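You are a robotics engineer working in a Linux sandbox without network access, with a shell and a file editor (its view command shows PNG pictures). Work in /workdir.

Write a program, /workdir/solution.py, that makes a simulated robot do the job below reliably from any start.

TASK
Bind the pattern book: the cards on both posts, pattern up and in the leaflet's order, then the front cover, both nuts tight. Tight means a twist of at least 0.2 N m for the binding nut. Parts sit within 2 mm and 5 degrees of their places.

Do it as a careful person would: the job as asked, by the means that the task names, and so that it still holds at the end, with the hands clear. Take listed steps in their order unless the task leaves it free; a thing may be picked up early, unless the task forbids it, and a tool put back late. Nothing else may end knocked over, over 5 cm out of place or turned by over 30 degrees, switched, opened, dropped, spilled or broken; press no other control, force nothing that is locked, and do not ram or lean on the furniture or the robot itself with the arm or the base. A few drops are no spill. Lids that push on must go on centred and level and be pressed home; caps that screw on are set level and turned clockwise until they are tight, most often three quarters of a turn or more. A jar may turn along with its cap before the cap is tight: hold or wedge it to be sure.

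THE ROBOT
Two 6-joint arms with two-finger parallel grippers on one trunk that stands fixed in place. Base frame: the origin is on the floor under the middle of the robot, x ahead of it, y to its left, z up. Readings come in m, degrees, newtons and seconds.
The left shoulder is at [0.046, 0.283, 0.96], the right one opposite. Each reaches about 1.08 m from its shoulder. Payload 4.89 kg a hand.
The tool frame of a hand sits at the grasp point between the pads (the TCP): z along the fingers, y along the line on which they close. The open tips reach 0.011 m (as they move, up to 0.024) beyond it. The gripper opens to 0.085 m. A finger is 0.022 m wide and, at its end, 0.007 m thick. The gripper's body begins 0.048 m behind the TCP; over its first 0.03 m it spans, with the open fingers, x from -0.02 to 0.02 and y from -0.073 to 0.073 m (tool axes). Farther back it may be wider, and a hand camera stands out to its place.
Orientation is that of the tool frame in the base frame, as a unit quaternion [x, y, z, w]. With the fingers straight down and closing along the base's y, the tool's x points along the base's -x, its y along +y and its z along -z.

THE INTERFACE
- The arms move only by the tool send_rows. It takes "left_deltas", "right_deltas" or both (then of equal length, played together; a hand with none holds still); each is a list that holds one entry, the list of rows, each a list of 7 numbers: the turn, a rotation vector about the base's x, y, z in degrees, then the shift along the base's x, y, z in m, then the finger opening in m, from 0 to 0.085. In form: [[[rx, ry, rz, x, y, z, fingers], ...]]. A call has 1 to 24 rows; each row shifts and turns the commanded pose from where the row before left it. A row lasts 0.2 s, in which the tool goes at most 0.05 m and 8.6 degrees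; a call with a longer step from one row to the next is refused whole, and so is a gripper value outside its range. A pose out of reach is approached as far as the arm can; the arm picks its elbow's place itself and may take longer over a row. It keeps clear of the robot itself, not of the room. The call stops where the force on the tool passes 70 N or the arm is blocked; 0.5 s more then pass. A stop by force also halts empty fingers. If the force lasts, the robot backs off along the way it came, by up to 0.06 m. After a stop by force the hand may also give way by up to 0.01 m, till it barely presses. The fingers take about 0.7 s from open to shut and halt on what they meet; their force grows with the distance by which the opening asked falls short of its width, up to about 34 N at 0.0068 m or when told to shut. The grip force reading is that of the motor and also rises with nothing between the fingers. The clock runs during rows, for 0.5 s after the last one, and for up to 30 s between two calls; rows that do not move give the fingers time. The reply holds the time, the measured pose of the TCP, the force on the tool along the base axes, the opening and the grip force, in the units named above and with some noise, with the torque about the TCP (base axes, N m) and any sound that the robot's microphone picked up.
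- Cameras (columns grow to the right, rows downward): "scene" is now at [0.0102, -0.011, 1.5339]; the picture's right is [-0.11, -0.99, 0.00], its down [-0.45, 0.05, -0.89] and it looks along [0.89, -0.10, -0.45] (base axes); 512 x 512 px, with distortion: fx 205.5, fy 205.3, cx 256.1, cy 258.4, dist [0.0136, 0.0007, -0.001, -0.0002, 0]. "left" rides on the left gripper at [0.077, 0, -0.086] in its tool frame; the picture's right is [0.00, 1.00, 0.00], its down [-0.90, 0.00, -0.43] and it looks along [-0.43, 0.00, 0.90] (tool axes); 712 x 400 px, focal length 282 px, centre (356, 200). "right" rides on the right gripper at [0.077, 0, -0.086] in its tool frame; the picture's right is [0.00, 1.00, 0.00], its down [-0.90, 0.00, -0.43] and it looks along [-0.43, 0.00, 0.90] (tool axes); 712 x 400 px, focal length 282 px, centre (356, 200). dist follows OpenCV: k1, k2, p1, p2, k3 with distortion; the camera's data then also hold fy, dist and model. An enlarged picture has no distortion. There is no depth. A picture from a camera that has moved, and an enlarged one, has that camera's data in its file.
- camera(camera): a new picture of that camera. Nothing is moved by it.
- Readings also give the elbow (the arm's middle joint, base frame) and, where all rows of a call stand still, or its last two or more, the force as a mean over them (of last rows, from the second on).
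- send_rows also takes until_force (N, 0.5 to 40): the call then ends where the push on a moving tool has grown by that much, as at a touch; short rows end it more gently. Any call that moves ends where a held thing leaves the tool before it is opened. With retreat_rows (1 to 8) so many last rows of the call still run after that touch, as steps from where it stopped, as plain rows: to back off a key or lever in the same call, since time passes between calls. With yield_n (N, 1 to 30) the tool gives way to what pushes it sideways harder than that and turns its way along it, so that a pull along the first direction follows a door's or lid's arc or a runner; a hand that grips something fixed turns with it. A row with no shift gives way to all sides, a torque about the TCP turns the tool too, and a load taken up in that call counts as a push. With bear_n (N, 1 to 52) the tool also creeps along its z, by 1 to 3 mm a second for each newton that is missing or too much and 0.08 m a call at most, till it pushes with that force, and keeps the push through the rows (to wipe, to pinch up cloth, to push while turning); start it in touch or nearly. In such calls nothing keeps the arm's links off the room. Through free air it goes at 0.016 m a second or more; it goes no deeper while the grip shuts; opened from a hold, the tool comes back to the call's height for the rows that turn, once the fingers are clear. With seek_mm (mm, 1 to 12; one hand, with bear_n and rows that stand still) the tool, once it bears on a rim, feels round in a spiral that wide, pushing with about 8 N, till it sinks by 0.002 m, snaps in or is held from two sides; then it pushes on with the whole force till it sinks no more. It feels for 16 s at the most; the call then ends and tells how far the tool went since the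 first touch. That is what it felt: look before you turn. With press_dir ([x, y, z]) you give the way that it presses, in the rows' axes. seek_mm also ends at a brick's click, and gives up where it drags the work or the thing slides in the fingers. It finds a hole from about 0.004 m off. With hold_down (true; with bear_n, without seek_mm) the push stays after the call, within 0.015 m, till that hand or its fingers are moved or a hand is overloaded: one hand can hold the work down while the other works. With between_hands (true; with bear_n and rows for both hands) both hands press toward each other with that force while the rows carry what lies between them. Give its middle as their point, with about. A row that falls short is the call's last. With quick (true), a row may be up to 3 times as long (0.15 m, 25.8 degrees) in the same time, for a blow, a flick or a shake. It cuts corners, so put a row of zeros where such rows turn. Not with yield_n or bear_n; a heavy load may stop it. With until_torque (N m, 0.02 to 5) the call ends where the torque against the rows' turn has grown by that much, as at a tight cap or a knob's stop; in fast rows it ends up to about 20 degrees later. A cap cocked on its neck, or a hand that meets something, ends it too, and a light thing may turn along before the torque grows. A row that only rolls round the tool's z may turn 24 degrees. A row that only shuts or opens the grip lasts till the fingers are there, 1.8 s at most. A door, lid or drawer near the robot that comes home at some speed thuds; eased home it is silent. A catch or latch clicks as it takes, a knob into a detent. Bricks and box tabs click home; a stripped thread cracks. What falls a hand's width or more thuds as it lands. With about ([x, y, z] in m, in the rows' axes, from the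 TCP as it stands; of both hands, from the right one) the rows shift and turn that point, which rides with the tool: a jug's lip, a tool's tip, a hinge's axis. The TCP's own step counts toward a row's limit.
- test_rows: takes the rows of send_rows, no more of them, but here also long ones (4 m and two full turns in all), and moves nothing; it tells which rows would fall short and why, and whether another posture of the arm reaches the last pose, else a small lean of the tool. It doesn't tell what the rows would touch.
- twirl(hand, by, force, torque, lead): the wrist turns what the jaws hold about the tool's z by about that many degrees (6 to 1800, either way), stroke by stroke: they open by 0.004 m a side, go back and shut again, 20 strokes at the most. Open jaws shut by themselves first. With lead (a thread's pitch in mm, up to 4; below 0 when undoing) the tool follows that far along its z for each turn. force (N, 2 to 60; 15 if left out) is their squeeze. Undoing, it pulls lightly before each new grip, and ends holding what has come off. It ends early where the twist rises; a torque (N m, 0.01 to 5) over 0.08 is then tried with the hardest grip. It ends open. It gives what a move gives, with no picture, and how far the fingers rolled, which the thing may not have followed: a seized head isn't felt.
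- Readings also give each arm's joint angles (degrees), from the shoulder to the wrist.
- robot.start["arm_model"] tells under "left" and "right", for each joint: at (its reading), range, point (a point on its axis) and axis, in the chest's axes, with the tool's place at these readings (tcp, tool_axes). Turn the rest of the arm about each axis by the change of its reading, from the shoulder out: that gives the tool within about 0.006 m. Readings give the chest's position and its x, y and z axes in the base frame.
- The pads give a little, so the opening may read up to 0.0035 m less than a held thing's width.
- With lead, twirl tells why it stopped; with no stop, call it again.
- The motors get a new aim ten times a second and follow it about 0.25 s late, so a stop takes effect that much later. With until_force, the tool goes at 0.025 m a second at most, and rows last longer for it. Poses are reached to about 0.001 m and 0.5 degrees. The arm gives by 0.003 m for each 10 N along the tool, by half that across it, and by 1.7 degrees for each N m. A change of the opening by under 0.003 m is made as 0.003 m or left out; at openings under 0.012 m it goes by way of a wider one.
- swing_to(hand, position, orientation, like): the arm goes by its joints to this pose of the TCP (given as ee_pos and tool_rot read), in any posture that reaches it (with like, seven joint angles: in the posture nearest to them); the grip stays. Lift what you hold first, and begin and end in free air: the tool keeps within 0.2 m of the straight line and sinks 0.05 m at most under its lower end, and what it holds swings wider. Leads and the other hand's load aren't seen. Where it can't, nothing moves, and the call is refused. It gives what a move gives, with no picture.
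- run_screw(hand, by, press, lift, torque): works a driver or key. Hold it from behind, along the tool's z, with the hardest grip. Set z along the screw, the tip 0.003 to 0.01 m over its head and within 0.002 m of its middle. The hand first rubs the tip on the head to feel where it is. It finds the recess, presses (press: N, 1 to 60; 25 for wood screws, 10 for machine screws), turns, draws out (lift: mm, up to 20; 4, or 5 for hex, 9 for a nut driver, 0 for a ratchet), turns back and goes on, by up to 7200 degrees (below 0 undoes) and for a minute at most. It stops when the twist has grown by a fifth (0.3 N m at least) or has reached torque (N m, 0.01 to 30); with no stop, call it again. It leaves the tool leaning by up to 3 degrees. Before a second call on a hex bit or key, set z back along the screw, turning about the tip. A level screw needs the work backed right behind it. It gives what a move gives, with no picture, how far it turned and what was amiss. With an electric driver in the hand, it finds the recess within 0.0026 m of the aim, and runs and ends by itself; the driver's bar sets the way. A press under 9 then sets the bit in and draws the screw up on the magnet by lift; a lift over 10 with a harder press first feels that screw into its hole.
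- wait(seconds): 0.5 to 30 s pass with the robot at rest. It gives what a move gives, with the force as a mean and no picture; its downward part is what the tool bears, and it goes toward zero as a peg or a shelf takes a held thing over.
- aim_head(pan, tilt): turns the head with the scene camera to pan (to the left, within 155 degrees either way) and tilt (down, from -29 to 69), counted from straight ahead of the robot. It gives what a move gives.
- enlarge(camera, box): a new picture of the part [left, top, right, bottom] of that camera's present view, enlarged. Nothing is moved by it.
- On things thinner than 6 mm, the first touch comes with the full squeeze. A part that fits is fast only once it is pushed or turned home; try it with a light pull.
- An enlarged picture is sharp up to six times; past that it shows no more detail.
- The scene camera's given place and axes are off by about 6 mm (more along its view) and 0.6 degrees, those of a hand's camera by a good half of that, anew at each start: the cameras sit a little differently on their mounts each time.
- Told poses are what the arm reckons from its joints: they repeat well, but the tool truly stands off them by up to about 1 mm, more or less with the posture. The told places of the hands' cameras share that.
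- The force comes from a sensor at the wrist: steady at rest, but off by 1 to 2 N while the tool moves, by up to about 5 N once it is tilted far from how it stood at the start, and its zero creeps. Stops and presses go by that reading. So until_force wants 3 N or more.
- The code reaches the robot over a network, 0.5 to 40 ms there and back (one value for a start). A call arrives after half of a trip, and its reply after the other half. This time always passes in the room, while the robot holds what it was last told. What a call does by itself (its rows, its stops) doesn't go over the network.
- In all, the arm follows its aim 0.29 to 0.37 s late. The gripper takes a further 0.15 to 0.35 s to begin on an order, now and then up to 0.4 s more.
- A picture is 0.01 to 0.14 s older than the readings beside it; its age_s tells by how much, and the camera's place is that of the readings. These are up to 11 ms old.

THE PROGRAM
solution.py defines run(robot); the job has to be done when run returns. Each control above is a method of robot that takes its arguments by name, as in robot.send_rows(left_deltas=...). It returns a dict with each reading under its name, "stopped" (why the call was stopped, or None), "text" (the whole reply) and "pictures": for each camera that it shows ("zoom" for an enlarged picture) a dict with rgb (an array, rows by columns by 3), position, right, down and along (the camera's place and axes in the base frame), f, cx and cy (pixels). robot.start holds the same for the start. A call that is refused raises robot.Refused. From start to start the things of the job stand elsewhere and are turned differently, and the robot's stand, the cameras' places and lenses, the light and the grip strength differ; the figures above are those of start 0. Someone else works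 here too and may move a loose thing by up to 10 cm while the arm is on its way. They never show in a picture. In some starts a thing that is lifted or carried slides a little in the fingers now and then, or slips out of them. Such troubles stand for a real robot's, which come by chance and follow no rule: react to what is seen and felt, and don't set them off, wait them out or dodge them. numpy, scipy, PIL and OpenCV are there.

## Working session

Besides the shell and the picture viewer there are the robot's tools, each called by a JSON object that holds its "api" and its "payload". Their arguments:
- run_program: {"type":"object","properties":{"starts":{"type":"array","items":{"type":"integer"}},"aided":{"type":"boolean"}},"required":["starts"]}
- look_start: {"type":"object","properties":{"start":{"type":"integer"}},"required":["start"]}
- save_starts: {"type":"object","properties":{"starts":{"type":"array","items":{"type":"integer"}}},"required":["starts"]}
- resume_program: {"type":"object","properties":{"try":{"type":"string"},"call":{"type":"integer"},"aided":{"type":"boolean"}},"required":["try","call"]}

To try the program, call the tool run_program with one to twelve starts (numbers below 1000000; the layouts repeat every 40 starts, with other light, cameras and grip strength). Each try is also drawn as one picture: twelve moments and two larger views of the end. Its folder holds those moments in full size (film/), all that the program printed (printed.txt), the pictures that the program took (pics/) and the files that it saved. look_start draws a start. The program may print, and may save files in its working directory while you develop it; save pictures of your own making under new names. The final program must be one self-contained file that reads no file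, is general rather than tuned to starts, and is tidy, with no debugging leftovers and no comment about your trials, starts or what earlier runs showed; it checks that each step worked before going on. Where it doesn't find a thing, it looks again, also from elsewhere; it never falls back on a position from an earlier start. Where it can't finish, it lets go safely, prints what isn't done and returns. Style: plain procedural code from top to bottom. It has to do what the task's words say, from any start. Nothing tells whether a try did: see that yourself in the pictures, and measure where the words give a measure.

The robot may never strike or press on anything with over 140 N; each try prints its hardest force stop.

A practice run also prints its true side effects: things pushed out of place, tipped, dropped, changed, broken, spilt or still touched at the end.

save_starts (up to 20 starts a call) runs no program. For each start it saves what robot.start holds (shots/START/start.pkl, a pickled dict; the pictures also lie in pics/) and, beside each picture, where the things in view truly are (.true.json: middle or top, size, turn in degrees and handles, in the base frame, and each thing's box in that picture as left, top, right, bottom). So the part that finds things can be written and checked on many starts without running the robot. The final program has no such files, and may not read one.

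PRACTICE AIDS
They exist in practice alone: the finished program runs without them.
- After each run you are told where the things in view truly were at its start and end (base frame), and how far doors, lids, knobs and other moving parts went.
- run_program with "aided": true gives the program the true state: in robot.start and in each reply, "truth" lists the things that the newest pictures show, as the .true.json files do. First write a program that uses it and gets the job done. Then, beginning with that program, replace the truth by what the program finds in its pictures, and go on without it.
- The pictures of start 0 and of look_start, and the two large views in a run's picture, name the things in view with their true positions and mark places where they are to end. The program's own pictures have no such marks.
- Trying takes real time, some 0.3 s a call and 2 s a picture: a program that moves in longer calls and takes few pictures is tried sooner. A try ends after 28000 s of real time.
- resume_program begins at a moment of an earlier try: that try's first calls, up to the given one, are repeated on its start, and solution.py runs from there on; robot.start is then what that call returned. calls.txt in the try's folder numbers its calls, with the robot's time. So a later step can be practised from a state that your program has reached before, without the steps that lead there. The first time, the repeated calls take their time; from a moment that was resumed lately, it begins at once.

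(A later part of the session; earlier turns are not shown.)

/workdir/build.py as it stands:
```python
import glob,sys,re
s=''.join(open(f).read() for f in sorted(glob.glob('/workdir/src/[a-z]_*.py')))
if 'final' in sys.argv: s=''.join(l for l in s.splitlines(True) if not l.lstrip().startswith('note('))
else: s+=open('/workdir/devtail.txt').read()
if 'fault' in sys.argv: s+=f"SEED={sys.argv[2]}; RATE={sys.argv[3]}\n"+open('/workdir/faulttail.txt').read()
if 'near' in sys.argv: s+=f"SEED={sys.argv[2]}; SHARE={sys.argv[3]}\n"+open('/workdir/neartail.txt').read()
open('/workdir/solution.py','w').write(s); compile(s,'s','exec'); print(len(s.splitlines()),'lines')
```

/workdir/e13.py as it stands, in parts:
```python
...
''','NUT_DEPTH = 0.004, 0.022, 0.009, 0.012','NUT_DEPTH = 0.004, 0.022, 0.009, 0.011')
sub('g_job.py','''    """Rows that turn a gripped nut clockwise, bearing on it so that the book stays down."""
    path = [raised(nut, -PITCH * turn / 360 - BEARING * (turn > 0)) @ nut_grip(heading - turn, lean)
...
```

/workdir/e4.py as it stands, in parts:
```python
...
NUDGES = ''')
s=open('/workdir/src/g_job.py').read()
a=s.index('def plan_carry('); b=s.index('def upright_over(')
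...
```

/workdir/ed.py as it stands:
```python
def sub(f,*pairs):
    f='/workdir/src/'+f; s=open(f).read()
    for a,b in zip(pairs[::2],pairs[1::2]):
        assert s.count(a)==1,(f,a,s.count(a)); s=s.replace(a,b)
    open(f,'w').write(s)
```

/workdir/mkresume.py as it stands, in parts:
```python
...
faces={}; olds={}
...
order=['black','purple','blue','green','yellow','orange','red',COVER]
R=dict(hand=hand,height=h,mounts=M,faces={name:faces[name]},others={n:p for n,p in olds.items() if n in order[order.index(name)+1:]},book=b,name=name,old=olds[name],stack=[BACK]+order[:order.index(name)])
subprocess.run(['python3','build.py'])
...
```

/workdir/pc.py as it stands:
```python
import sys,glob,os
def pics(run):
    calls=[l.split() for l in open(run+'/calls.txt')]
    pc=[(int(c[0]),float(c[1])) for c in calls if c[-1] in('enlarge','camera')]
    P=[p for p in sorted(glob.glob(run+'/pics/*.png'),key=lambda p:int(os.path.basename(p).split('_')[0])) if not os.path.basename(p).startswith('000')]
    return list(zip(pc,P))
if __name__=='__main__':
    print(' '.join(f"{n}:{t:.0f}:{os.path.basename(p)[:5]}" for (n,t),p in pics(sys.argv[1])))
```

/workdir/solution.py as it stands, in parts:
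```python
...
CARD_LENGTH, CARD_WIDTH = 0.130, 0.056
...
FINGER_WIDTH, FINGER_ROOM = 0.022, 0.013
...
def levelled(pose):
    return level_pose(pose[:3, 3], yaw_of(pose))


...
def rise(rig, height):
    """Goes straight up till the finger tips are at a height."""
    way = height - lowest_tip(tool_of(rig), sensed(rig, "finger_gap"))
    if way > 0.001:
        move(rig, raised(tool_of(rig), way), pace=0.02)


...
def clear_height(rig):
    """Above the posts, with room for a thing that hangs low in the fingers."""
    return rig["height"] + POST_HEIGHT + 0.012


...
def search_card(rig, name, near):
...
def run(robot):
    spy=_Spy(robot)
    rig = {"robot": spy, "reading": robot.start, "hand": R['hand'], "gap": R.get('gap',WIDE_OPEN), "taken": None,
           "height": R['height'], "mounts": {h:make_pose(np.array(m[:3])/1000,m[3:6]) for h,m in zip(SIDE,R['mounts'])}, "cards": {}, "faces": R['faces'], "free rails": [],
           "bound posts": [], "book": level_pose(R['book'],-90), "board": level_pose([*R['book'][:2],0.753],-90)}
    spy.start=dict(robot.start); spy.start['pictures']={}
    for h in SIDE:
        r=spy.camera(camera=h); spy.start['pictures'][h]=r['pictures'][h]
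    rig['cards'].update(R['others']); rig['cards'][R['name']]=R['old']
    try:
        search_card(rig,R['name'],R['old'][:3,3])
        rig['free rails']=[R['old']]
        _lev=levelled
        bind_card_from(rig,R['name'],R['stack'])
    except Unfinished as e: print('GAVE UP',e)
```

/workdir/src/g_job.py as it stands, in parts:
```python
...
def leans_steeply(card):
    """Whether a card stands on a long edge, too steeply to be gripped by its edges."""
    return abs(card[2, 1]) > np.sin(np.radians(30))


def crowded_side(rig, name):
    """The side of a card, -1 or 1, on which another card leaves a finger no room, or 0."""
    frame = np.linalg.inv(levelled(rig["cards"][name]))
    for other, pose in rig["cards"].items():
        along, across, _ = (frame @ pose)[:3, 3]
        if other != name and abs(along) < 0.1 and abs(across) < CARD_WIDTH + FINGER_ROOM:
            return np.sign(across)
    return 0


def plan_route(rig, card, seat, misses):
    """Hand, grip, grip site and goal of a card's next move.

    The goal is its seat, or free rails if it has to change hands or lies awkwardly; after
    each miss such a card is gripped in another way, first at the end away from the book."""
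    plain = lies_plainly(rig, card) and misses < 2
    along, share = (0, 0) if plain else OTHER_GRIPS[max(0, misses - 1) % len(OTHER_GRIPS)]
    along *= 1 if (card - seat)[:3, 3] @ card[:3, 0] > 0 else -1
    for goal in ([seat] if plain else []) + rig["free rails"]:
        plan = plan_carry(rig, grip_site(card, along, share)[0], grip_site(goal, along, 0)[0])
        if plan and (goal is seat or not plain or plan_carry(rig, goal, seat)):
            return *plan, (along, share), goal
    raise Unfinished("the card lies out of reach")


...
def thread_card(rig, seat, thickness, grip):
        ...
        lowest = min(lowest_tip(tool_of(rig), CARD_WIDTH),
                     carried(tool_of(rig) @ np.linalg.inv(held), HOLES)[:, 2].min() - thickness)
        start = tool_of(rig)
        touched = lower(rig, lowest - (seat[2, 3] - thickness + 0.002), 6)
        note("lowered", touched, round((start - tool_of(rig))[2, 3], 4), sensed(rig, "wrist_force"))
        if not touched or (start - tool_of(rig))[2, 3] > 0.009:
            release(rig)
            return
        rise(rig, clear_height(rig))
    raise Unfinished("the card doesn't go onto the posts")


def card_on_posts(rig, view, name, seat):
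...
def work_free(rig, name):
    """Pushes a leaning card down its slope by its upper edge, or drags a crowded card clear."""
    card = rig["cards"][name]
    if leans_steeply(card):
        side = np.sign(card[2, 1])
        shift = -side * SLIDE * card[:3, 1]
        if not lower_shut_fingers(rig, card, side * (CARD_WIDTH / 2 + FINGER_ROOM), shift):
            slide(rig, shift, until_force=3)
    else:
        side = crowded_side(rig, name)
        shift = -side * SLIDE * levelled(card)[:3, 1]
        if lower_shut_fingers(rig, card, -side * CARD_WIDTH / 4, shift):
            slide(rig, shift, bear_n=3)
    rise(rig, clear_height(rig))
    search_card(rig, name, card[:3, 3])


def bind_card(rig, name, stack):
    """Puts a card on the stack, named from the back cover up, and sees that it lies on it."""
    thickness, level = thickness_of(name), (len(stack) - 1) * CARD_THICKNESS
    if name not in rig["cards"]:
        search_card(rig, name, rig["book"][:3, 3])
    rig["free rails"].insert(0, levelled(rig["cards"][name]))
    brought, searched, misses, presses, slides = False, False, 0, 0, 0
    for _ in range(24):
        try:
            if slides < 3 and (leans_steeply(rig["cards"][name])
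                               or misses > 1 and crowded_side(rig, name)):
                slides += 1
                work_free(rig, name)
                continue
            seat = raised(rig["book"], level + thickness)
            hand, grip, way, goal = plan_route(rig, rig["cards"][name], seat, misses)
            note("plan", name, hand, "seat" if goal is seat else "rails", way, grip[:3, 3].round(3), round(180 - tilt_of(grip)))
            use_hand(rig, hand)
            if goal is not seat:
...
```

View /tmp/s.png

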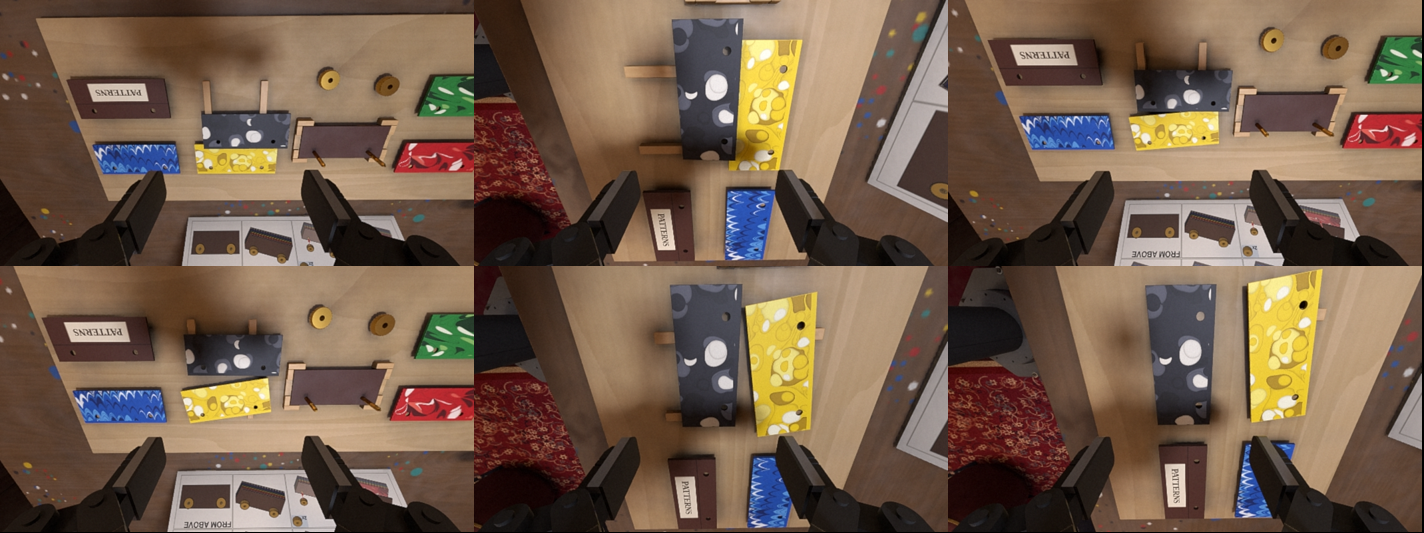

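{"api": "resume_program", "payload": {"try": "036_start242", "call": 139, "aided": true}}

```text
start 242: the program ran to its end; ended at 461 s after 125 calls; force stops 0; side effects: none; picture: runs/038_start242/film.png
truly, at the start (base frame, m): black pattern card middle [0.731, 0.015, 0.762], turned -90.0 degrees; purple pattern card middle [0.831, 0.505, 0.762], turned -90.0 degrees; blue pattern card middle [0.831, -0.145, 0.762], turned -90.0 degrees; green pattern card middle [0.731, 0.345, 0.762], turned -90.0 degrees; yellow pattern card middle [0.831, 0.015, 0.762], turned -90.0 degrees; orange pattern card middle [0.731, 0.505, 0.762], turned -90.0 degrees; red pattern card middle [0.831, 0.345, 0.762], turned -90.0 degrees; front cover middle [0.731, -0.145, 0.763], turned -90.0 degrees; binding nut middle [0.715, 0.221, 0.76], turned -105.0 degrees; binding nut middle [0.706, 0.14, 0.76], turned -90.0 degrees; back cover middle [0.801, 0.18, 0.783], turned -90.0 degrees; kit board middle [0.781, 0.18, 0.752], turned -90.0 degrees
truly, at the end (base frame, m): black pattern card middle [0.801, 0.179, 0.766], turned -90.0 degrees; blue pattern card middle [0.831, -0.145, 0.762], turned -90.0 degrees; green pattern card middle [0.731, 0.345, 0.762], turned -90.0 degrees; yellow pattern card middle [0.814, 0.014, 0.762], turned -88.0 degrees; red pattern card middle [0.831, 0.345, 0.762], turned -90.0 degrees; front cover middle [0.731, -0.145, 0.763], turned -90.0 degrees; binding nut middle [0.715, 0.221, 0.76], turned -105.0 degrees; binding nut middle [0.706, 0.14, 0.76], turned -90.0 degrees; back cover middle [0.801, 0.18, 0.783], turned -90.0 degrees; kit board middle [0.781, 0.18, 0.752], turned -90.0 degrees; leaflet middle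 [1.079, 0.126, 0.873], turned -90.0 degrees
black: the fingers didn't close on the thing
black: the fingers didn't close on the thing
black: the fingers didn't close on the thing
black: the fingers didn't close on the thing
black: the fingers didn't close on the thing
black: the fingers didn't close on the thing
black: the fingers didn't close on the thing
black: the fingers didn't close on the thing
```

```bash
cd /workdir && grep -v -E "^ *[0-9]+ +[0-9.]+ +(   card|like|match)" runs/038_start242/log.txt | cut -c1-200 | tail -60; grep -H eased runs/*/log.txt | cut -c1-170
```

```text
   4  233.6 TRUE found black  err [-3.4  0.  -1.2] yaw 1.4 tilt 12.3/11 @search_card/run
   4  233.6 plan black right rails (0.035, 1) [0.    0.    0.011] 0 @bind_card_from/run
   7  242.9 TRUE black black  err [0.1 0.8 1.1] yaw 0.3 tilt 10.9/11 height 0.7638 @take_card/bind_card_from/run
  12  251.1 gripped 0.0532 2.5 [-3.4, -1.1, 8.1] @pick_up/take_card/bind_card_from/run
  12  251.1 PRINT black: the fingers didn't close on the thing @print/bind_card_from/run
  18  269.6 slid None [2.6, -0.9, 5.6] @slide/work_free/bind_card_from/run
  21  274.6 TRUE found black  err [-0.4  0.5 -2.1] yaw -0.6 tilt 16.3/16 @search_card/work_free/bind_card_from/run
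  21  274.6 plan black left rails (0, 1) [0.    0.    0.011] 0 @bind_card_from/run
  23  281.3 TRUE black black  err [-0.7  0.2 -1.1] yaw -0.2 tilt 15.0/16 height 0.7638 @take_card/bind_card_from/run
  28  289.5 gripped 0.0519 0.0 [0.2, 0.2, 0.5] @pick_up/take_card/bind_card_from/run
  28  289.5 PRINT black: the fingers didn't close on the thing @print/bind_card_from/run
  30  292.3 plan black left rails (-0.035, 1) [0.    0.    0.011] 0 @bind_card_from/run
  32  293.7 TRUE black black  err [-0.8 -0.  -1.4] yaw 0.7 tilt 14.9/16 height 0.7638 @take_card/bind_card_from/run
  37  302.8 gripped 0.0519 0.1 [-0.1, -0.1, 1.2] @pick_up/take_card/bind_card_from/run
  37  302.8 PRINT black: the fingers didn't close on the thing @print/bind_card_from/run
  39  305.9 plan black right rails (0.035, 0) [0.    0.    0.011] 0 @bind_card_from/run
  42  313.4 TRUE black black  err [ 2.1  0.2 -0.1] yaw 0.5 tilt 14.8/15 height 0.7638 @take_card/bind_card_from/run
  47  322.2 gripped 0.0513 0.1 [-0.5, -0.1, 0.6] @pick_up/take_card/bind_card_from/run
  47  322.2 PRINT black: the fingers didn't close on the thing @print/bind_card_from/run
  49  325.1 plan black left rails (0, 0) [0.    0.    0.011] 0 @bind_card_from/run
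  52  332.3 TRUE black black  err [-0.7  0.6 -0.3] yaw -0.2 tilt 13.4/13 height 0.7638 @take_card/bind_card_from/run
  58  341.9 gripped 0.0508 0.0 [0.4, -0.8, -0.1] @pick_up/take_card/bind_card_from/run
  58  341.9 PRINT black: the fingers didn't close on the thing @print/bind_card_from/run
  60  344.7 plan black left rails (-0.035, 0) [0.    0.    0.011] 0 @bind_card_from/run
  62  346.6 TRUE black black  err [-1.   0.1 -1.6] yaw 0.4 tilt 11.3/13 height 0.7638 @take_card/bind_card_from/run
  67  355.1 gripped 0.0519 0.0 [-0.1, -0.7, 0.1] @pick_up/take_card/bind_card_from/run
  67  355.1 PRINT black: the fingers didn't close on the thing @print/bind_card_from/run
  69  358.0 plan black right rails (0.035, 0.5) [0.    0.    0.011] 0 @bind_card_from/run
  72  365.1 TRUE black black  err [ 1.1 -0.2 -1.3] yaw 0.2 tilt 12.1/12 height 0.7638 @take_card/bind_card_from/run
  77  373.0 gripped 0.0524 0.2 [0.6, 1.1, 1.0] @pick_up/take_card/bind_card_from/run
  77  373.0 PRINT black: the fingers didn't close on the thing @print/bind_card_from/run
  83  391.1 slid None [1.4, -0.4, 2.0] @slide/work_free/bind_card_from/run
  86  396.4 TRUE found black  err [-1.3  0.1 -2.7] yaw -0.3 tilt 0.6/6 @search_card/work_free/bind_card_from/run
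  86  396.4 plan black left rails (0, 0.5) [0.    0.    0.011] 0 @bind_card_from/run
  88  402.1 TRUE black black  err [-1.6  0.3 -2. ] yaw -0.1 tilt 2.5/6 height 0.7638 @take_card/bind_card_from/run
  92  409.2 gripped 0.0524 0.9 [0.7, 0.2, 4.4] @pick_up/take_card/bind_card_from/run
  92  409.2 PRINT black: the fingers didn't close on the thing @print/bind_card_from/run
  94  412.1 plan black left rails (-0.035, 0.5) [0.    0.    0.011] 0 @bind_card_from/run
  96  414.0 TRUE black black  err [-0.7 -0.2 -0.5] yaw -0.1 tilt 0.9/0 height 0.7638 @take_card/bind_card_from/run
 100  420.6 gripped 0.0561 18.6 [-2.3, 1.3, 9.4] @pick_up/take_card/bind_card_from/run
 107  431.9 plan black left seat (0, 0) [0.    0.    0.011] 0 @bind_card_from/run
 109  433.5 on posts False False @bind_card_from/run
 109  433.5    book [0.8    0.1799 0.7638] -90.08 0.8 0.92 @fit_book/locate_book/bind_card_from/run
 111  438.9 TRUE black black  err [-1.6 -0.2 -0.5] yaw -0.3 tilt 1.1/0 height 0.7638 @take_card/bind_card_from/run
 115  446.1 gripped 0.0561 17.5 [-0.3, -0.4, 0.8] @pick_up/take_card/bind_card_from/run
 118  449.6 TRUE held black  err [-1.4  0.5 -1.4] yaw -0.1 tilt 0.8/0 slid [-0.6  0.6  7. ] [-0.4  0.6 -0.1] @thread_card/bind_card_from/run
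 120  452.3 TRUE aligned black  [0.801, 0.18, 0.81] -90.0 1 back [([0.801, 0.18, 0.783], -90.0)] @thread_card/bind_card_from/run
 121  455.8 lowered False 0.0421 [0.4, -0.6, 0.2] @thread_card/bind_card_from/run
 123  458.7 plan black left seat (0, 0) [0.    0.    0.011] 0 @bind_card_from/run
 125  460.6 on posts [ 0.6 -0.   0.4] 1 @bind_card_from/run
runs/034_start240/log.txt:   7   86.1 eased True [3.9, 0.0, 0.8] @ease_down/bind_card_from/run
runs/034_start240/log.txt: 235  703.9 eased False [2.3, 1.5, 1.6] @ease_down/bind_card_from/run
runs/034_start240/log.txt: 559 1597.7 eased False [3.6, 1.8, 2.2] @ease_down/bind_card_from/run
runs/034_start240/log.txt: 585 1675.1 eased False [3.0, 2.0, 2.2] @ease_down/bind_card_from/run
runs/034_start240/log.txt: 599 1717.9 eased False [3.0, 2.1, 2.2] @ease_down/bind_card_from/run
runs/035_start245/log.txt: 121  211.3 eased True [0.1, 0.6, 1.6] @ease_down/bind_card/run/run
runs/035_start245/log.txt: 127  228.2 eased False [-0.1, 0.8, 0.6] @ease_down/bind_card/run/run
runs/036_start248/log.txt: 250  460.5 eased True [1.8, -1.3, 2.1] @ease_down/bind_card/run/run
runs/036_start248/log.txt: 256  476.8 eased True [1.5, 0.0, 1.9] @ease_down/bind_card/run/run
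runs/036_start248/log.txt: 262  492.7 eased True [1.6, 0.0, 2.4] @ease_down/bind_card/run/run
```

```bash
cd /workdir && python3 - <<'EOF'
from ed import sub
s=open('src/g_job.py').read()
a=s.index('def crowded_side('); b=s.index('def plan_route(')
s=s[:a]+'''def crowding_cards(rig, name):
    """The cards that leave a finger no room beside a card, each with its side, -1 or 1."""
    frame = np.linalg.inv(levelled(rig["cards"][name]))
    places = {other: (frame @ pose)[:3, 3] for other, pose in rig["cards"].items() if other != name}
    return {other: np.sign(across) for other, (along, across, _) in places.items()
            if abs(along) < 0.1 and abs(across) < CARD_WIDTH + FINGER_ROOM}


'''+s[b:]
open('src/g_job.py','w').write(s)
sub('g_job.py','''    card = rig["cards"][name]
    if leans_steeply(card):''','''    card, crowding = rig["cards"][name], crowding_cards(rig, name)
    if leans_steeply(card):''','side = crowded_side(rig, name)\n','side = max(crowding.values())\n',
'''    rise(rig, clear_height(rig))
    search_card(rig, name, card[:3, 3])
''','''    rise(rig, clear_height(rig))
    for moved in [*crowding, name]:
        search_card(rig, moved, card[:3, 3])
''','misses > 1 and crowded_side(rig, name)','misses > 1 and crowding_cards(rig, name)','slides < 3 and','slides < 4 and')
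s=open('mkresume.py').read()
s=s.replace("faces={name:faces[name]},","faces=faces,")
open('mkresume.py','w').write(s)
EOF
python3 mkresume.py runs/036_start242 black left; ls -la solution.py
```

```text
1482 lines
-rw-r--r-- 1 agent agent 2345557 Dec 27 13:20 solution.py
```

{"api": "resume_program", "payload": {"try": "036_start242", "call": 139, "aided": true}}

```text
start 242: the program ran to its end; ended at 359 s after 62 calls; force stops 0; side effects: none; picture: runs/039_start242/film.png
truly, at the start (base frame, m): black pattern card middle [0.731, 0.015, 0.762], turned -90.0 degrees; purple pattern card middle [0.831, 0.505, 0.762], turned -90.0 degrees; blue pattern card middle [0.831, -0.145, 0.762], turned -90.0 degrees; green pattern card middle [0.731, 0.345, 0.762], turned -90.0 degrees; yellow pattern card middle [0.831, 0.015, 0.762], turned -90.0 degrees; orange pattern card middle [0.731, 0.505, 0.762], turned -90.0 degrees; red pattern card middle [0.831, 0.345, 0.762], turned -90.0 degrees; front cover middle [0.731, -0.145, 0.763], turned -90.0 degrees; binding nut middle [0.715, 0.221, 0.76], turned -105.0 degrees; binding nut middle [0.706, 0.14, 0.76], turned -90.0 degrees; back cover middle [0.801, 0.18, 0.783], turned -90.0 degrees; kit board middle [0.781, 0.18, 0.752], turned -90.0 degrees
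truly, at the end (base frame, m): black pattern card middle [0.801, 0.18, 0.766], turned -90.0 degrees; blue pattern card middle [0.831, -0.145, 0.762], turned -90.0 degrees; green pattern card middle [0.731, 0.345, 0.762], turned -90.0 degrees; yellow pattern card middle [0.819, 0.017, 0.762], turned -94.0 degrees; red pattern card middle [0.831, 0.345, 0.762], turned -90.0 degrees; front cover middle [0.731, -0.145, 0.763], turned -90.0 degrees; binding nut middle [0.715, 0.221, 0.76], turned -105.0 degrees; binding nut middle [0.706, 0.14, 0.76], turned -90.0 degrees; back cover middle [0.801, 0.18, 0.783], turned -90.0 degrees; kit board middle [0.781, 0.18, 0.752], turned -90.0 degrees; leaflet middle [1.079, 0.126, 0.873], turned -90.0 degrees
black: the fingers didn't close on the thing
```

```bash
cd /workdir && grep -v -E "^ *[0-9]+ +[0-9.]+ +(   card|like|match)" runs/039_start242/log.txt | cut -c1-200 | tail -60; grep -v -E "^ *[0-9]+ +[0-9.]+ +(   card|like|match)" runs/035_start245/log.txt | awk '$1>=108 && $1<=140' | cut -c1-170
```

```text
   4  233.6 TRUE found black  err [-3.6 -0.3 -1. ] yaw 2.0 tilt 12.3/11 @search_card/run
   4  233.6 plan black right rails (0.035, 1) [0.    0.    0.011] 0 @bind_card_from/run
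   7  244.2 TRUE black black  err [0.4 0.6 0.8] yaw 0.4 tilt 10.1/11 height 0.7638 @take_card/bind_card_from/run
  12  252.9 gripped 0.0524 0.3 [0.2, -0.8, 0.2] @pick_up/take_card/bind_card_from/run
  12  252.9 PRINT black: the fingers didn't close on the thing @print/bind_card_from/run
  18  271.1 slid None [1.7, 0.3, 3.9] @slide/work_free/bind_card_from/run
  21  276.2 TRUE found yellow err [-1.  -0.3  0. ] yaw -0.0 tilt 0.2/0 @search_card/work_free/bind_card_from/run
  23  280.4 TRUE found black  err [-0.6  0.  -2.5] yaw -0.2 tilt 14.9/14 @search_card/work_free/bind_card_from/run
  26  294.6 slid None [0.1, -1.2, -0.2] @slide/work_free/bind_card_from/run
  29  299.7 TRUE found yellow err [-1.  -0.  -0.2] yaw -0.3 tilt 0.6/0 @search_card/work_free/bind_card_from/run
  31  304.4 TRUE found black  err [-0.4  0.3 -1.1] yaw -0.3 tilt 1.3/0 @search_card/work_free/bind_card_from/run
  31  304.4 plan black left rails (0, 1) [0.    0.    0.011] 0 @bind_card_from/run
  33  310.6 TRUE black black  err [-0.7  0.  -0.6] yaw 0.1 tilt 0.4/0 height 0.7638 @take_card/bind_card_from/run
  37  317.8 gripped 0.0561 18.6 [-0.4, -0.8, 0.3] @pick_up/take_card/bind_card_from/run
  43  328.1 plan black left seat (0, 0) [0.    0.    0.011] 0 @bind_card_from/run
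  45  329.9 on posts False False @bind_card_from/run
  45  329.9    book [0.8    0.1803 0.7638] -90.07 0.78 0.89 @fit_book/locate_book/bind_card_from/run
  47  336.4 TRUE black black  err [-1.1  0.2 -0.3] yaw 0.1 tilt 0.9/0 height 0.7638 @take_card/bind_card_from/run
  51  343.6 gripped 0.0561 18.1 [-0.5, -0.7, 0.3] @pick_up/take_card/bind_card_from/run
  54  347.1 TRUE held black  err [-1.4 -0.4 -2.1] yaw -0.3 tilt 0.4/1 slid [-0.7  1.   1.6] [ 0.1  0.1 -0.1] @thread_card/bind_card_from/run
  57  351.1 TRUE aligned black  [0.801, 0.181, 0.811] -90.0 0 back [([0.801, 0.18, 0.783], -90.0)] @thread_card/bind_card_from/run
  58  354.4 lowered False 0.0369 [0.2, -0.4, 0.3] @thread_card/bind_card_from/run
  60  357.3 plan black left seat (0, 0) [0.    0.    0.011] 0 @bind_card_from/run
  62  359.2 on posts [-0.2 -0.1  0.7] 1 @bind_card_from/run
 108  177.7    name red orange [0.2 2.7] @name_of/find_cards/search_card/take_card/bind_card
 108  177.7    name orange red [0.4 2.4] @name_of/find_cards/search_card/take_card/bind_card
 108  177.7    name red front cover [0.5 2.5] @name_of/find_cards/search_card/take_card/bind_card
 108  177.7    name red orange [0.2 2.8] @name_of/find_cards/search_card/take_card/bind_card
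 108  177.7    name board front cover [0.2 1.5] @name_of/find_cards/search_card/take_card/bind_card
 108  177.7    name board front cover [0.7 1.8] @name_of/find_cards/search_card/take_card/bind_card
 108  177.7    name board front cover [0.2 1.6] @name_of/find_cards/search_card/take_card/bind_card
 108  177.7    name board front cover [0.2 1.5] @name_of/find_cards/search_card/take_card/bind_card
 108  177.7    name board front cover [0.3 1.6] @name_of/find_cards/search_card/take_card/bind_card
 108  177.7    name board front cover [0.6 1.7] @name_of/find_cards/search_card/take_card/bind_card
 108  177.7    name board yellow [1.4 1.9] @name_of/find_cards/search_card/take_card/bind_card
 108  177.7    name board front cover [0.5 1.7] @name_of/find_cards/search_card/take_card/bind_card
 110  183.4    name red orange [0.3 2.7] @name_of/find_cards/search_card/take_card/bind_card
 110  183.4    name red front cover [0.4 2.6] @name_of/find_cards/search_card/take_card/bind_card
 110  183.4    name red front cover [1.1 1.9] @name_of/find_cards/search_card/take_card/bind_card
 110  183.4    name red front cover [0.9 2.2] @name_of/find_cards/search_card/take_card/bind_card
 112  187.5    name orange red [0.8 2.6] @name_of/find_cards/search_card/take_card/bind_card
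 112  187.5    name red orange [0.1 2.7] @name_of/find_cards/search_card/take_card/bind_card
 112  187.5    name green black [0.3 3.8] @name_of/find_cards/search_card/take_card/bind_card
 112  187.5    name red orange [0.2 2.7] @name_of/find_cards/search_card/take_card/bind_card
 112  187.5    name board front cover [0.2 1.5] @name_of/find_cards/search_card/take_card/bind_card
 112  187.5    name board front cover [0.4 1.2] @name_of/find_cards/search_card/take_card/bind_card
 112  187.5    name board green [2.3 2.7] @name_of/find_cards/search_card/take_card/bind_card
 112  187.5    name board front cover [0.2 1.6] @name_of/find_cards/search_card/take_card/bind_card
 112  187.5    name red front cover [0.8 2.2] @name_of/find_cards/search_card/take_card/bind_card
 112  187.5    name board front cover [0.8 2. ] @name_of/find_cards/search_card/take_card/bind_card
 112  187.5    name board front cover [0.3 1.8] @name_of/find_cards/search_card/take_card/bind_card
 112  187.5    name board front cover [0.1 1.5] @name_of/find_cards/search_card/take_card/bind_card
 112  187.5    name board front cover [0.4 1.7] @name_of/find_cards/search_card/take_card/bind_card
 114  191.8    name board front cover [0.7 1.3] @name_of/find_cards/search_card/take_card/bind_card
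 114  191.8    name board front cover [0.1 1.5] @name_of/find_cards/search_card/take_card/bind_card
 114  191.8    name board front cover [0.5 1.7] @name_of/find_cards/search_card/take_card/bind_card
 114  191.8    name green black [0.3 3.8] @name_of/find_cards/search_card/take_card/bind_card
 114  191.8    name board front cover [0.6 1.6] @name_of/find_cards/search_card/take_card/bind_card
 114  191.8    name front cover red [1.5 1.5] @name_of/find_cards/search_card/take_card/bind_card
 114  191.8    label 0.8 @name_of/find_cards/search_card/take_card/bind_card
 114  191.8    name orange red [0.9 2.2] @name_of/find_cards/search_card/take_card/bind_card
 114  191.8    name board orange [1.7 1.7] @name_of/find_cards/search_card/take_card/bind_card
 114  191.8    name board front cover [0.4 1.4] @name_of/find_cards/search_card/take_card/bind_card
 116  195.7    name green board [2.4 2.6] @name_of/find_cards/search_card/take_card/bind_card
 116  195.7    name board front cover [0.5 1.4] @name_of/find_cards/search_card/take_card/bind_card
 116  195.7    name orange red [0.8 2.2] @name_of/find_cards/search_card/take_card/bind_card
 116  195.7    name green board [2.8 3.3] @name_of/find_cards/search_card/take_card/bind_card
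 116  195.7    name orange red [0.6 2.4] @name_of/find_cards/search_card/take_card/bind_card
 116  195.7    name red orange [1.8 2.1] @name_of/find_cards/search_card/take_card/bind_card
 116  195.7    name board front cover [0.1 1.5] @name_of/find_cards/search_card/take_card/bind_card
 116  195.7    name red front cover [2.6 3. ] @name_of/find_cards/search_card/take_card/bind_card
 118  201.5 TRUE found purple err [-0.3  0.6 -0.9] yaw -0.2 tilt 41.9/42 @search_card/take_card/bind_card/run/run
 121  211.3 eased True [0.1, 0.6, 1.6] @ease_down/bind_card/run/run
 124  216.6 TRUE found purple err [-0.8  0.2 -1. ] yaw -0.3 tilt 39.2/41 @search_card/ease_down/bind_card/run/run
 127  228.2 eased False [-0.1, 0.8, 0.6] @ease_down/bind_card/run/run
 130  233.6 TRUE found purple err [ 0.6 -0.6 -0.6] yaw -0.4 tilt 0.9/0 @search_card/ease_down/bind_card/run/run
 130  233.6 plan purple left rails (0.035, 1) [-0.02   0.     0.011] 0 @bind_card/run/run
 132  239.3 TRUE purple purple err [ 1.1  0.3 -0.4] yaw -0.3 tilt 0.4/0 height 0.7639 @take_card/bind_card/run/run
 136  246.1 gripped 0.0561 19.9 [0.1, 0.2, 5.7] @pick_up/take_card/bind_card/run/run
```

```bash
cd /workdir && sed -i "s/search_card(rig,R\['name'\],R\['old'\]\[:3,3\])/search_card(rig,R['name'],rig['book'][:3,3])/" resumetail.txt && python3 mkresume.py runs/035_start245 purple left; sed -n 115,120p runs/035_start245/calls.txt
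```

```text
1482 lines
115 195.7 s send_rows
116 195.7 s camera
117 201.5 s send_rows
118 201.5 s camera
119 208.2 s send_rows
120 210.1 s send_rows
```

{"api": "resume_program", "payload": {"try": "035_start245", "call": 117, "aided": true}}

```text
start 245: the program ran to its end; ended at 291 s after 53 calls; force stops 0; side effects: none; picture: runs/040_start245/film.png
truly, at the start (base frame, m): black pattern card middle [0.731, -0.035, 0.762], turned -90.0 degrees; purple pattern card middle [0.831, 0.455, 0.762], turned -90.0 degrees; blue pattern card middle [0.831, -0.195, 0.762], turned -90.0 degrees; green pattern card middle [0.731, 0.295, 0.762], turned -90.0 degrees; yellow pattern card middle [0.831, -0.035, 0.762], turned -90.0 degrees; orange pattern card middle [0.731, 0.455, 0.762], turned -90.0 degrees; red pattern card middle [0.831, 0.295, 0.762], turned -90.0 degrees; front cover middle [0.731, -0.195, 0.763], turned -90.0 degrees; binding nut middle [0.713, 0.186, 0.76], turned -90.0 degrees; binding nut middle [0.706, 0.09, 0.76], turned -90.0 degrees; back cover middle [0.801, 0.13, 0.783], turned -90.0 degrees; kit board middle [0.781, 0.13, 0.752], turned -90.0 degrees
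truly, at the end (base frame, m): black pattern card middle [0.801, 0.13, 0.766], turned -90.0 degrees; purple pattern card middle [0.802, 0.13, 0.769], turned -90.0 degrees; blue pattern card middle [0.831, -0.195, 0.762], turned -90.0 degrees; green pattern card middle [0.731, 0.295, 0.762], turned -90.0 degrees; yellow pattern card middle [0.831, -0.035, 0.762], turned -90.0 degrees; orange pattern card middle [0.731, 0.455, 0.762], turned -90.0 degrees; red pattern card middle [0.831, 0.295, 0.762], turned -90.0 degrees; front cover middle [0.731, -0.195, 0.763], turned -90.0 degrees; binding nut middle [0.713, 0.186, 0.76], turned -90.0 degrees; binding nut middle [0.706, 0.09, 0.76], turned -90.0 degrees; back cover middle [0.802, 0.13, 0.783], turned -90.0 degrees; kit board middle [0.781, 0.13, 0.752], turned -90.0 degrees; leaflet middle [1.096, 0.132, 0.873], turned -98.0 degrees
purple: the fingers didn't close on the thing
```

```bash
cd /workdir && grep -v -E "^ *[0-9]+ +[0-9.]+ +(   card|   name|   label|like|match)" runs/040_start245/log.txt | cut -c1-200 | tail -40
```

```text
   4  202.8 TRUE found purple err [ 0.3  0.6 -1.5] yaw -0.4 tilt 41.4/42 @search_card/run
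   7  213.8 slid stopped in row 4 (left hand): the force on the tool changed by as much as was asked; the commanded pose now lies on the row's line, as far along as the tool got [-0.3, 0.4, 0.9] @slid
  10  219.1 TRUE found purple err [ 0.5  0.2 -1.1] yaw -0.5 tilt 0.9/0 @search_card/work_free/bind_card_from/run
  10  219.1 plan purple left rails (0.035, 1) [-0.02   0.     0.011] 0 @bind_card_from/run
  12  226.3 TRUE purple purple err [ 1.1  1.1 -0.5] yaw -0.4 tilt 0.4/0 height 0.7639 @take_card/bind_card_from/run
  17  234.3 gripped 0.0527 1.4 [-0.1, 0.2, 3.1] @pick_up/take_card/bind_card_from/run
  17  234.3 PRINT purple: the fingers didn't close on the thing @print/bind_card_from/run
  19  236.8 plan purple left rails (0, 1) [0.    0.    0.011] 0 @bind_card_from/run
  21  238.5 TRUE purple purple err [ 1.4  1.2 -0.5] yaw -0.5 tilt 0.4/0 height 0.7639 @take_card/bind_card_from/run
  25  245.1 gripped 0.0564 19.7 [-1.8, 1.3, 7.2] @pick_up/take_card/bind_card_from/run
  32  257.2 plan purple left seat (0, 0) [0.    0.    0.011] 0 @bind_card_from/run
  34  259.8 on posts False False @bind_card_from/run
  34  259.8    book [0.8026 0.1305 0.7639] -90.2 0.83 0.88 @fit_book/locate_book/bind_card_from/run
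  36  266.2 TRUE purple purple err [0.8 0.3 0.1] yaw -0.6 tilt 0.9/0 height 0.7639 @take_card/bind_card_from/run
  40  273.7 gripped 0.0561 19.6 [-0.3, 0.5, 0.7] @pick_up/take_card/bind_card_from/run
  44  279.0 TRUE held purple err [ 0.9  0.4 -0.6] yaw -0.4 tilt 0.3/0 slid [-0.1 -1.1  0.7] [-0.4  0.1 -0.2] @thread_card/bind_card_from/run
  48  283.8 TRUE aligned purple [0.801, 0.13, 0.809] -90.0 0 back [([0.802, 0.13, 0.783], -90.0)] @thread_card/bind_card_from/run
  49  286.6 lowered False 0.0329 [-0.3, -0.2, 0.5] @thread_card/bind_card_from/run
  51  289.3 plan purple left seat (0, 0) [0.    0.    0.011] 0 @bind_card_from/run
  53  291.1 on posts [-0.1  0.1  0.6] 0 @bind_card_from/run
```

```bash
cd /workdir && python3 build.py final && python3 lint.py | grep -v shadows; cat src/b_views.py src/c_fit.py | grep -v '^ *note('
```

```text
1411 lines
unused top ['run']
triple blanks 0 []
# ---------------------------------------------------------------- pictures

def make_view(picture):
    """A picture without distortion, its camera's pose and a mask of the usable pixels."""
    rgb = np.ascontiguousarray(picture["rgb"], dtype=np.uint8)
    lens = np.array([[picture["f"], 0, picture["cx"]],
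                     [0, picture.get("fy", picture["f"]), picture["cy"]], [0, 0, 1.0]])
    lens[:2, 2] -= 0.5
    if picture.get("dist") is not None:
        rgb = cv2.undistort(rgb, lens, np.asarray(picture["dist"], float))
    axes = np.column_stack([picture["right"], picture["down"], picture["along"]])
    told = make_pose(picture["position"], Rotation.from_matrix(axes).as_rotvec(degrees=True))
    return {"rgb": rgb, "lens": lens, "told": told, "pose": told, "edges": {},
            "free": np.ones(rgb.shape[:2], np.uint8)}


def project(view, points):
    local = (np.asarray(points) - view["pose"][:3, 3]) @ view["pose"][:3, :3]
    flat = local[..., :2] / np.maximum(local[..., 2:], 1e-4)
    return flat * np.diag(view["lens"])[:2] + view["lens"][:2, 2]


def rays_of(view, pixels):
    flat = (np.asarray(pixels, float) - view["lens"][:2, 2]) / np.diag(view["lens"])[:2]
    rays = np.concatenate([flat, np.ones_like(flat[..., :1])], axis=-1) @ view["pose"][:3, :3].T
    return rays / np.linalg.norm(rays, axis=-1, keepdims=True)


def hide_box(view, frame, xs, ys, zs):
    """Marks the pixels that a box, given in a frame, covers."""
    corners = project(view, carried(frame, list(itertools.product(xs, ys, zs))))
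    hull = cv2.convexHull(np.clip(corners, -2e4, 2e4).astype(np.int32))
    cv2.fillConvexPoly(view["free"], hull, 0)


def hide_gripper(view, tool, gap, margin):
    tip, half = tip_reach(gap) + margin, gap / 2 - margin
    wide = 0.011 + margin
    hide_box(view, tool, (-0.02, 0.02 + margin), (-0.07, 0.07), (-0.06, -0.048 + margin))
    for side in (1, -1):
        hide_box(view, tool, (-wide, wide), (side * half, side * (half + 0.010 + 2 * margin)),
                 (tip - 0.04, tip))
        hide_box(view, tool, (-0.02, 0.015 + margin), (side * half, side * (half + 0.04)),
                 (-0.06, tip - 0.032))
        hide_box(view, tool, (-0.02, 0.02 + margin), (side * (half - 0.008), side * (half + 0.012)),
                 (-0.06, tip - 0.042))


def sample(image, pixels):
    """Interpolated values of an image at a two-dimensional array of pixels; 0 outside it."""
    return cv2.remap(image, np.clip(pixels, -9, 9e3).astype(np.float32), None, cv2.INTER_LINEAR)


def plan_view(view, frame, half_x, half_y, step):
    """The x-y plane of a frame as seen from above: colours, usable pixels, pixels' frame."""
    grid = frame @ make_pose((-half_x, half_y, 0)) @ np.diag([step, -step, 1, 1])
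    warp = view["lens"] @ (np.linalg.inv(view["pose"]) @ grid)[:3, [0, 1, 3]]
    size = round(2 * half_x / step) + 1, round(2 * half_y / step) + 1
    flags = cv2.INTER_LINEAR | cv2.WARP_INVERSE_MAP
    rgb = cv2.warpPerspective(view["rgb"], warp, size, flags=flags)
    free = cv2.warpPerspective(view["free"] * 255, warp, size, flags=flags) == 255
    return rgb, free.astype(np.uint8), grid


def marks_in(view, frame, half_x, half_y):
    """Telling marks on the x-y plane of a frame: their places, and what they look like."""
    rgb, free, grid = plan_view(view, frame, half_x, half_y, 0.0006)
    keys, looks = cv2.SIFT_create(contrastThreshold=0.02).detectAndCompute(
        cv2.cvtColor(rgb, cv2.COLOR_RGB2GRAY), cv2.erode(free, np.ones((15, 15), np.uint8)))
    return carried(grid, np.reshape([(*key.pt, 0) for key in keys], (-1, 3))), looks


def paired_marks(looks, other_looks, ratio):
    """Pairs of numbers of the marks that are clearly more alike than any others."""
    if looks is None or other_looks is None or len(other_looks) < 2:
        return []
    return [(best.queryIdx, best.trainIdx)
            for best, second in cv2.BFMatcher().knnMatch(looks, other_looks, k=2)
            if best.distance < ratio * second.distance]


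def fit_camera_mount(views, spot):
    """How a hand camera truly sits, from marks seen in several views of the cards at a spot.

    Returns the correction to its told pose and the height of the cards, or None."""
    marks = []
    for view in views:
        places, looks = marks_in(view, make_pose(spot), 0.10, 0.20)
        local = rays_of(view, project(view, places)) @ view["pose"][:3, :3]
        marks.append({"told": view["told"], "places": places, "local": local, "looks": looks})
    pairs = [(a["told"], a["local"][i], b["told"], b["local"][j])
             for a, b in itertools.combinations(marks, 2)
             for i, j in paired_marks(a["looks"], b["looks"], 0.7)
             if np.linalg.norm(a["places"][i] - b["places"][j]) < 0.06]
    if len(pairs) < 80:
        return None
    told_a, local_a, told_b, local_b = map(np.array, zip(*pairs))

    def on_plane(cameras, local, height):
        rays = np.einsum("nij,nj->ni", cameras[:, :3, :3], local)
        ranges = (height - cameras[:, 2, 3]) / rays[:, 2]
        return cameras[:, :2, 3] + rays[:, :2] * ranges[:, None], ranges

    def misses(change):
        """How far apart the two sightings of each mark lie, in mm at a range of 0.25 m."""
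        mount, height = make_pose(change[:3] / 1000, change[3:6]), spot[2] + change[6] / 1000
        a, range_a = on_plane(told_a @ mount, local_a, height)
        b, range_b = on_plane(told_b @ mount, local_b, height)
        return (a - b) * 500 / (range_a + range_b)[:, None]

    change, prior = np.zeros(7), np.array([0.05, 0.05, 0.05, 0.5, 0.5, 0.5, 0])
    for scale in (8.0, 2.0, 0.5):
        change = least_squares(lambda c: np.r_[misses(c).ravel(), c * prior], change,
                               loss="cauchy", f_scale=scale).x
    good = np.linalg.norm(misses(change), axis=1) < 1.2
    if good.sum() < max(60, 0.3 * len(good)):
        return None
    return make_pose(change[:3] / 1000, change[3:6]), spot[2] + change[6] / 1000


# ---------------------------------------------------------------- fitting shapes to edges
# A wire is an array of rows: a point on an edge of a part, the edge's direction, a weight.

def line_wire(start, end, weight=1.0, spacing=0.002):
    way = np.subtract(end, start)
    count = max(2, int(np.linalg.norm(way) / spacing))
    points = start + np.outer((np.arange(count) + 0.5) / count, way)
    return np.c_[points, np.tile([*way / np.linalg.norm(way), weight], (count, 1))]


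def arc_wire(centre, radius, count, weight=1.0, middle=0.0, span=360):
    angles = np.radians(middle + span * ((np.arange(count) + 0.5) / count - 0.5))
    outward = np.c_[np.cos(angles), np.sin(angles), np.zeros(count)]
    return np.c_[centre + radius * outward, np.cross(UP, outward), np.full(count, weight)]


def eye_in(pose, view):
    return carried(np.linalg.inv(pose), view["pose"][:3, 3])


def outline_wire(eye, thickness):
    corners = np.array([[1, 1, 0], [-1, 1, 0], [-1, -1, 0], [1, -1, 0]]) * [
        CARD_LENGTH / 2, CARD_WIDTH / 2, 0]
    wires = []
    for start, end in zip(corners, np.roll(corners, -1, axis=0)):
        wires.append(line_wire(start, end))
        middle = (start + end) / 2
        if (eye - middle) @ middle > 0:
            wires.append(line_wire(start - thickness * UP, end - thickness * UP, 0.4))
    return np.vstack(wires)


def holes_wire():
    return np.vstack([arc_wire(hole, HOLE_RADIUS, 24, 2.0) for hole in HOLES])


def posts_wire(eye, feet, covered):
    """The posts in the back cover's frame, above the height up to which they are covered.

    The sides of a post count for less the more it is seen end on."""
    wires = []
    for foot in feet:
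        toward = (eye - foot) * [1, 1, 0]
        across = np.cross(UP, toward) / np.linalg.norm(toward)
        tip, shoulder = foot + POST_HEIGHT * UP, foot + (POST_HEIGHT - POST_TIP_HEIGHT) * UP
        weight = 2 * np.linalg.norm(toward) / np.linalg.norm(eye - shoulder)
        for side in (across, -across):
            wires.append(line_wire(foot + covered * UP + side * POST_RADIUS,
                                   shoulder + side * POST_RADIUS, weight, 0.001))
            wires.append(line_wire(shoulder + side * POST_RADIUS, tip + side * POST_TIP_RADIUS,
                                   weight, 0.0005))
        wires.append(arc_wire(tip, POST_TIP_RADIUS, 16))
    return np.vstack(wires)


def nut_wire(eye):
    toward = np.degrees(np.arctan2(eye[1], eye[0]))
    return np.vstack([arc_wire(0, NUT_FACE_RADIUS, 64), arc_wire(0, BORE_RADIUS, 32),
                      arc_wire(-KNURL_HEIGHT * UP, NUT_WIDTH / 2, 20, 0.3, toward, 140)])


def edge_field(view, blur):
    """The products xx, xy and yy of the colours' gradients, evened out for shade."""
    if blur not in view["edges"]:
        rgb = view["rgb"].astype(np.float32)
        light = cv2.blur(rgb.max(axis=2), (25, 25))[..., None] + 30
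        smooth = cv2.GaussianBlur(rgb, (0, 0), blur)
        gx = cv2.Sobel(smooth, -1, 1, 0, scale=blur / 3) / light
        gy = cv2.Sobel(smooth, -1, 0, 1, scale=blur / 3) / light
        view["edges"][blur] = np.dstack([(gx * gx).sum(2), (gx * gy).sum(2), (gy * gy).sum(2)])
    return view["edges"][blur]


def edge_strengths(view, poses, wire, blur):
    """The contrast across each point of a wire at each pose, and the weights of those in view."""
    points = wire[:, :3] @ poses[:, :3, :3].transpose(0, 2, 1) + poses[:, None, :3, 3]
    pixels = project(view, points)
    along = project(view, carried(poses[0], wire[:, :3] + 1e-4 * wire[:, 3:6])) - pixels[0]
    x, y = (along / np.linalg.norm(along, axis=1, keepdims=True)).T
    xx, xy, yy = sample(edge_field(view, blur), pixels).transpose(2, 0, 1)
    across = np.sqrt(np.abs(xx * y * y - 2 * xy * x * y + yy * x * x))
    lengthwise = np.sqrt(np.abs(xx * x * x + 2 * xy * x * y + yy * y * y))
    return np.maximum(across - lengthwise, 0), wire[:, 6] * sample(view["free"], pixels[:1])[0]


def edge_support(view, pose, wire):
    """The share of a wire that lies on edges, of what is in view (a quarter at least)."""
    strengths, weights = edge_strengths(view, pose[None], wire, 1)
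    return np.minimum(strengths[0] / 0.12, 1) @ weights / max(weights.sum(), wire[:, 6].sum() / 4)


def fit_wire(view, pose, wire, shift, turn=(0, 0, 0), rounds=14):
    """Moves a pose till its wire lies on the picture's edges, by a narrowing random search.

    Shift and turn tell, along the pose's own axes, about how far off it may be."""
    random = np.random.default_rng(0)
    doubt = np.r_[shift, turn] + 1e-9
    mean, spread = np.zeros(6), np.eye(6)

    def poses_at(changes):
        moves = np.tile(np.eye(4), (len(changes), 1, 1))
        moves[:, :3, :3] = Rotation.from_rotvec(changes[:, 3:] * doubt[3:], True).as_matrix()
        moves[:, :3, 3] = changes[:, :3] * doubt[:3]
        return pose @ moves

    for done in range(rounds):
        changes = random.multivariate_normal(mean, spread, 300 if done else 1200)
        changes[0] = mean
        poses = poses_at(changes)
        scatter = project(view, poses[:, :3, 3]).std(axis=0).max()
        blur = 1 if scatter < 3 else 2 if scatter < 8 else 4
        strengths, weights = edge_strengths(view, poses, wire, blur)
        scores = np.sqrt(strengths + 0.01) @ weights / max(weights.sum(), 1)
        best = changes[np.argsort(0.001 * (changes ** 2).sum(axis=1) - scores)[:25]]
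        spread = 0.2 * spread + 0.8 * np.cov(best.T)
        mean = best.mean(axis=0)
    return poses_at(mean[None])[0]


def tones_of(rgb):
    """Lightness and two colour differences, which count for more than light and shade."""
    opposed = np.array([[0.4, 0.4, 0.4], [1.6, -1.6, 0], [0.8, 0.8, -1.6]])
    return cv2.blur(cv2.transform(np.log(rgb + np.float32(30)), opposed), (3, 3))


def clearest(found, apart, count):
    kept = []
    for _, place, yaw in sorted(found, key=lambda entry: -entry[0]):
        if len(kept) < count and all(np.linalg.norm(place - pose[:3, 3]) > apart for pose in kept):
            kept.append(level_pose(place, yaw))
    return kept


def card_outlines(view, spot, radius, step):
    """Poses of level card-sized rectangles round a spot, the clearest first."""
    length, width = round(CARD_LENGTH / step / 2), round(CARD_WIDTH / step / 2)
    found = []
    for yaw in range(-178, 0, 4):
        rgb, free, grid = plan_view(view, level_pose(spot, yaw), radius, radius, step)
        tones, faintness = tones_of(rgb), 0
        for axis, half, span in ((0, width, (2 * length - 1, 1)), (1, length, (1, 2 * width - 1))):
            steps = cv2.blur(np.roll(tones, 1, axis) - np.roll(tones, -1, axis), span)
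            faint = 1 / np.sqrt(cv2.transform(steps * steps, np.ones((1, 3))) + 1e-6)
            faintness = faintness + np.roll(faint, half, axis) + np.roll(faint, -half, axis)
        whole = np.ones((2 * width + 3, 2 * length + 3), np.uint8)
        contrast = cv2.erode(free, whole, borderValue=0) * 4 / faintness
        peaks = (contrast == cv2.dilate(contrast, np.ones((width, width)))) & (contrast > 0.15)
        found += [(contrast[row, column], carried(grid, (column, row, 0)), yaw)
                  for row, column in np.argwhere(peaks)]
    return clearest(found, 0.035, 20)


def nut_outlines(view, spot, radius, step):
    """Poses of nut-sized patches round a spot that are yellower than their surroundings."""
    rgb, free, grid = plan_view(view, make_pose(spot), radius, radius, step)
    half = round(0.022 / step)
    apart = np.hypot(*np.mgrid[-half:half + 1, -half:half + 1]) * step
    face, around = (apart > 0.005) & (apart < 0.012), (apart > 0.016) & (apart < 0.022)
    contrast = cv2.filter2D(tones_of(rgb)[..., 2], -1, face / face.sum() - around / around.sum())
    contrast *= cv2.erode(free, face.astype(np.uint8))
    peaks = (contrast == cv2.dilate(contrast, np.ones((half, half)))) & (contrast > 0.15)
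    return clearest([(contrast[row, column], carried(grid, (column, row, 0)), 0)
                     for row, column in np.argwhere(peaks)], 0.02, 12)
```

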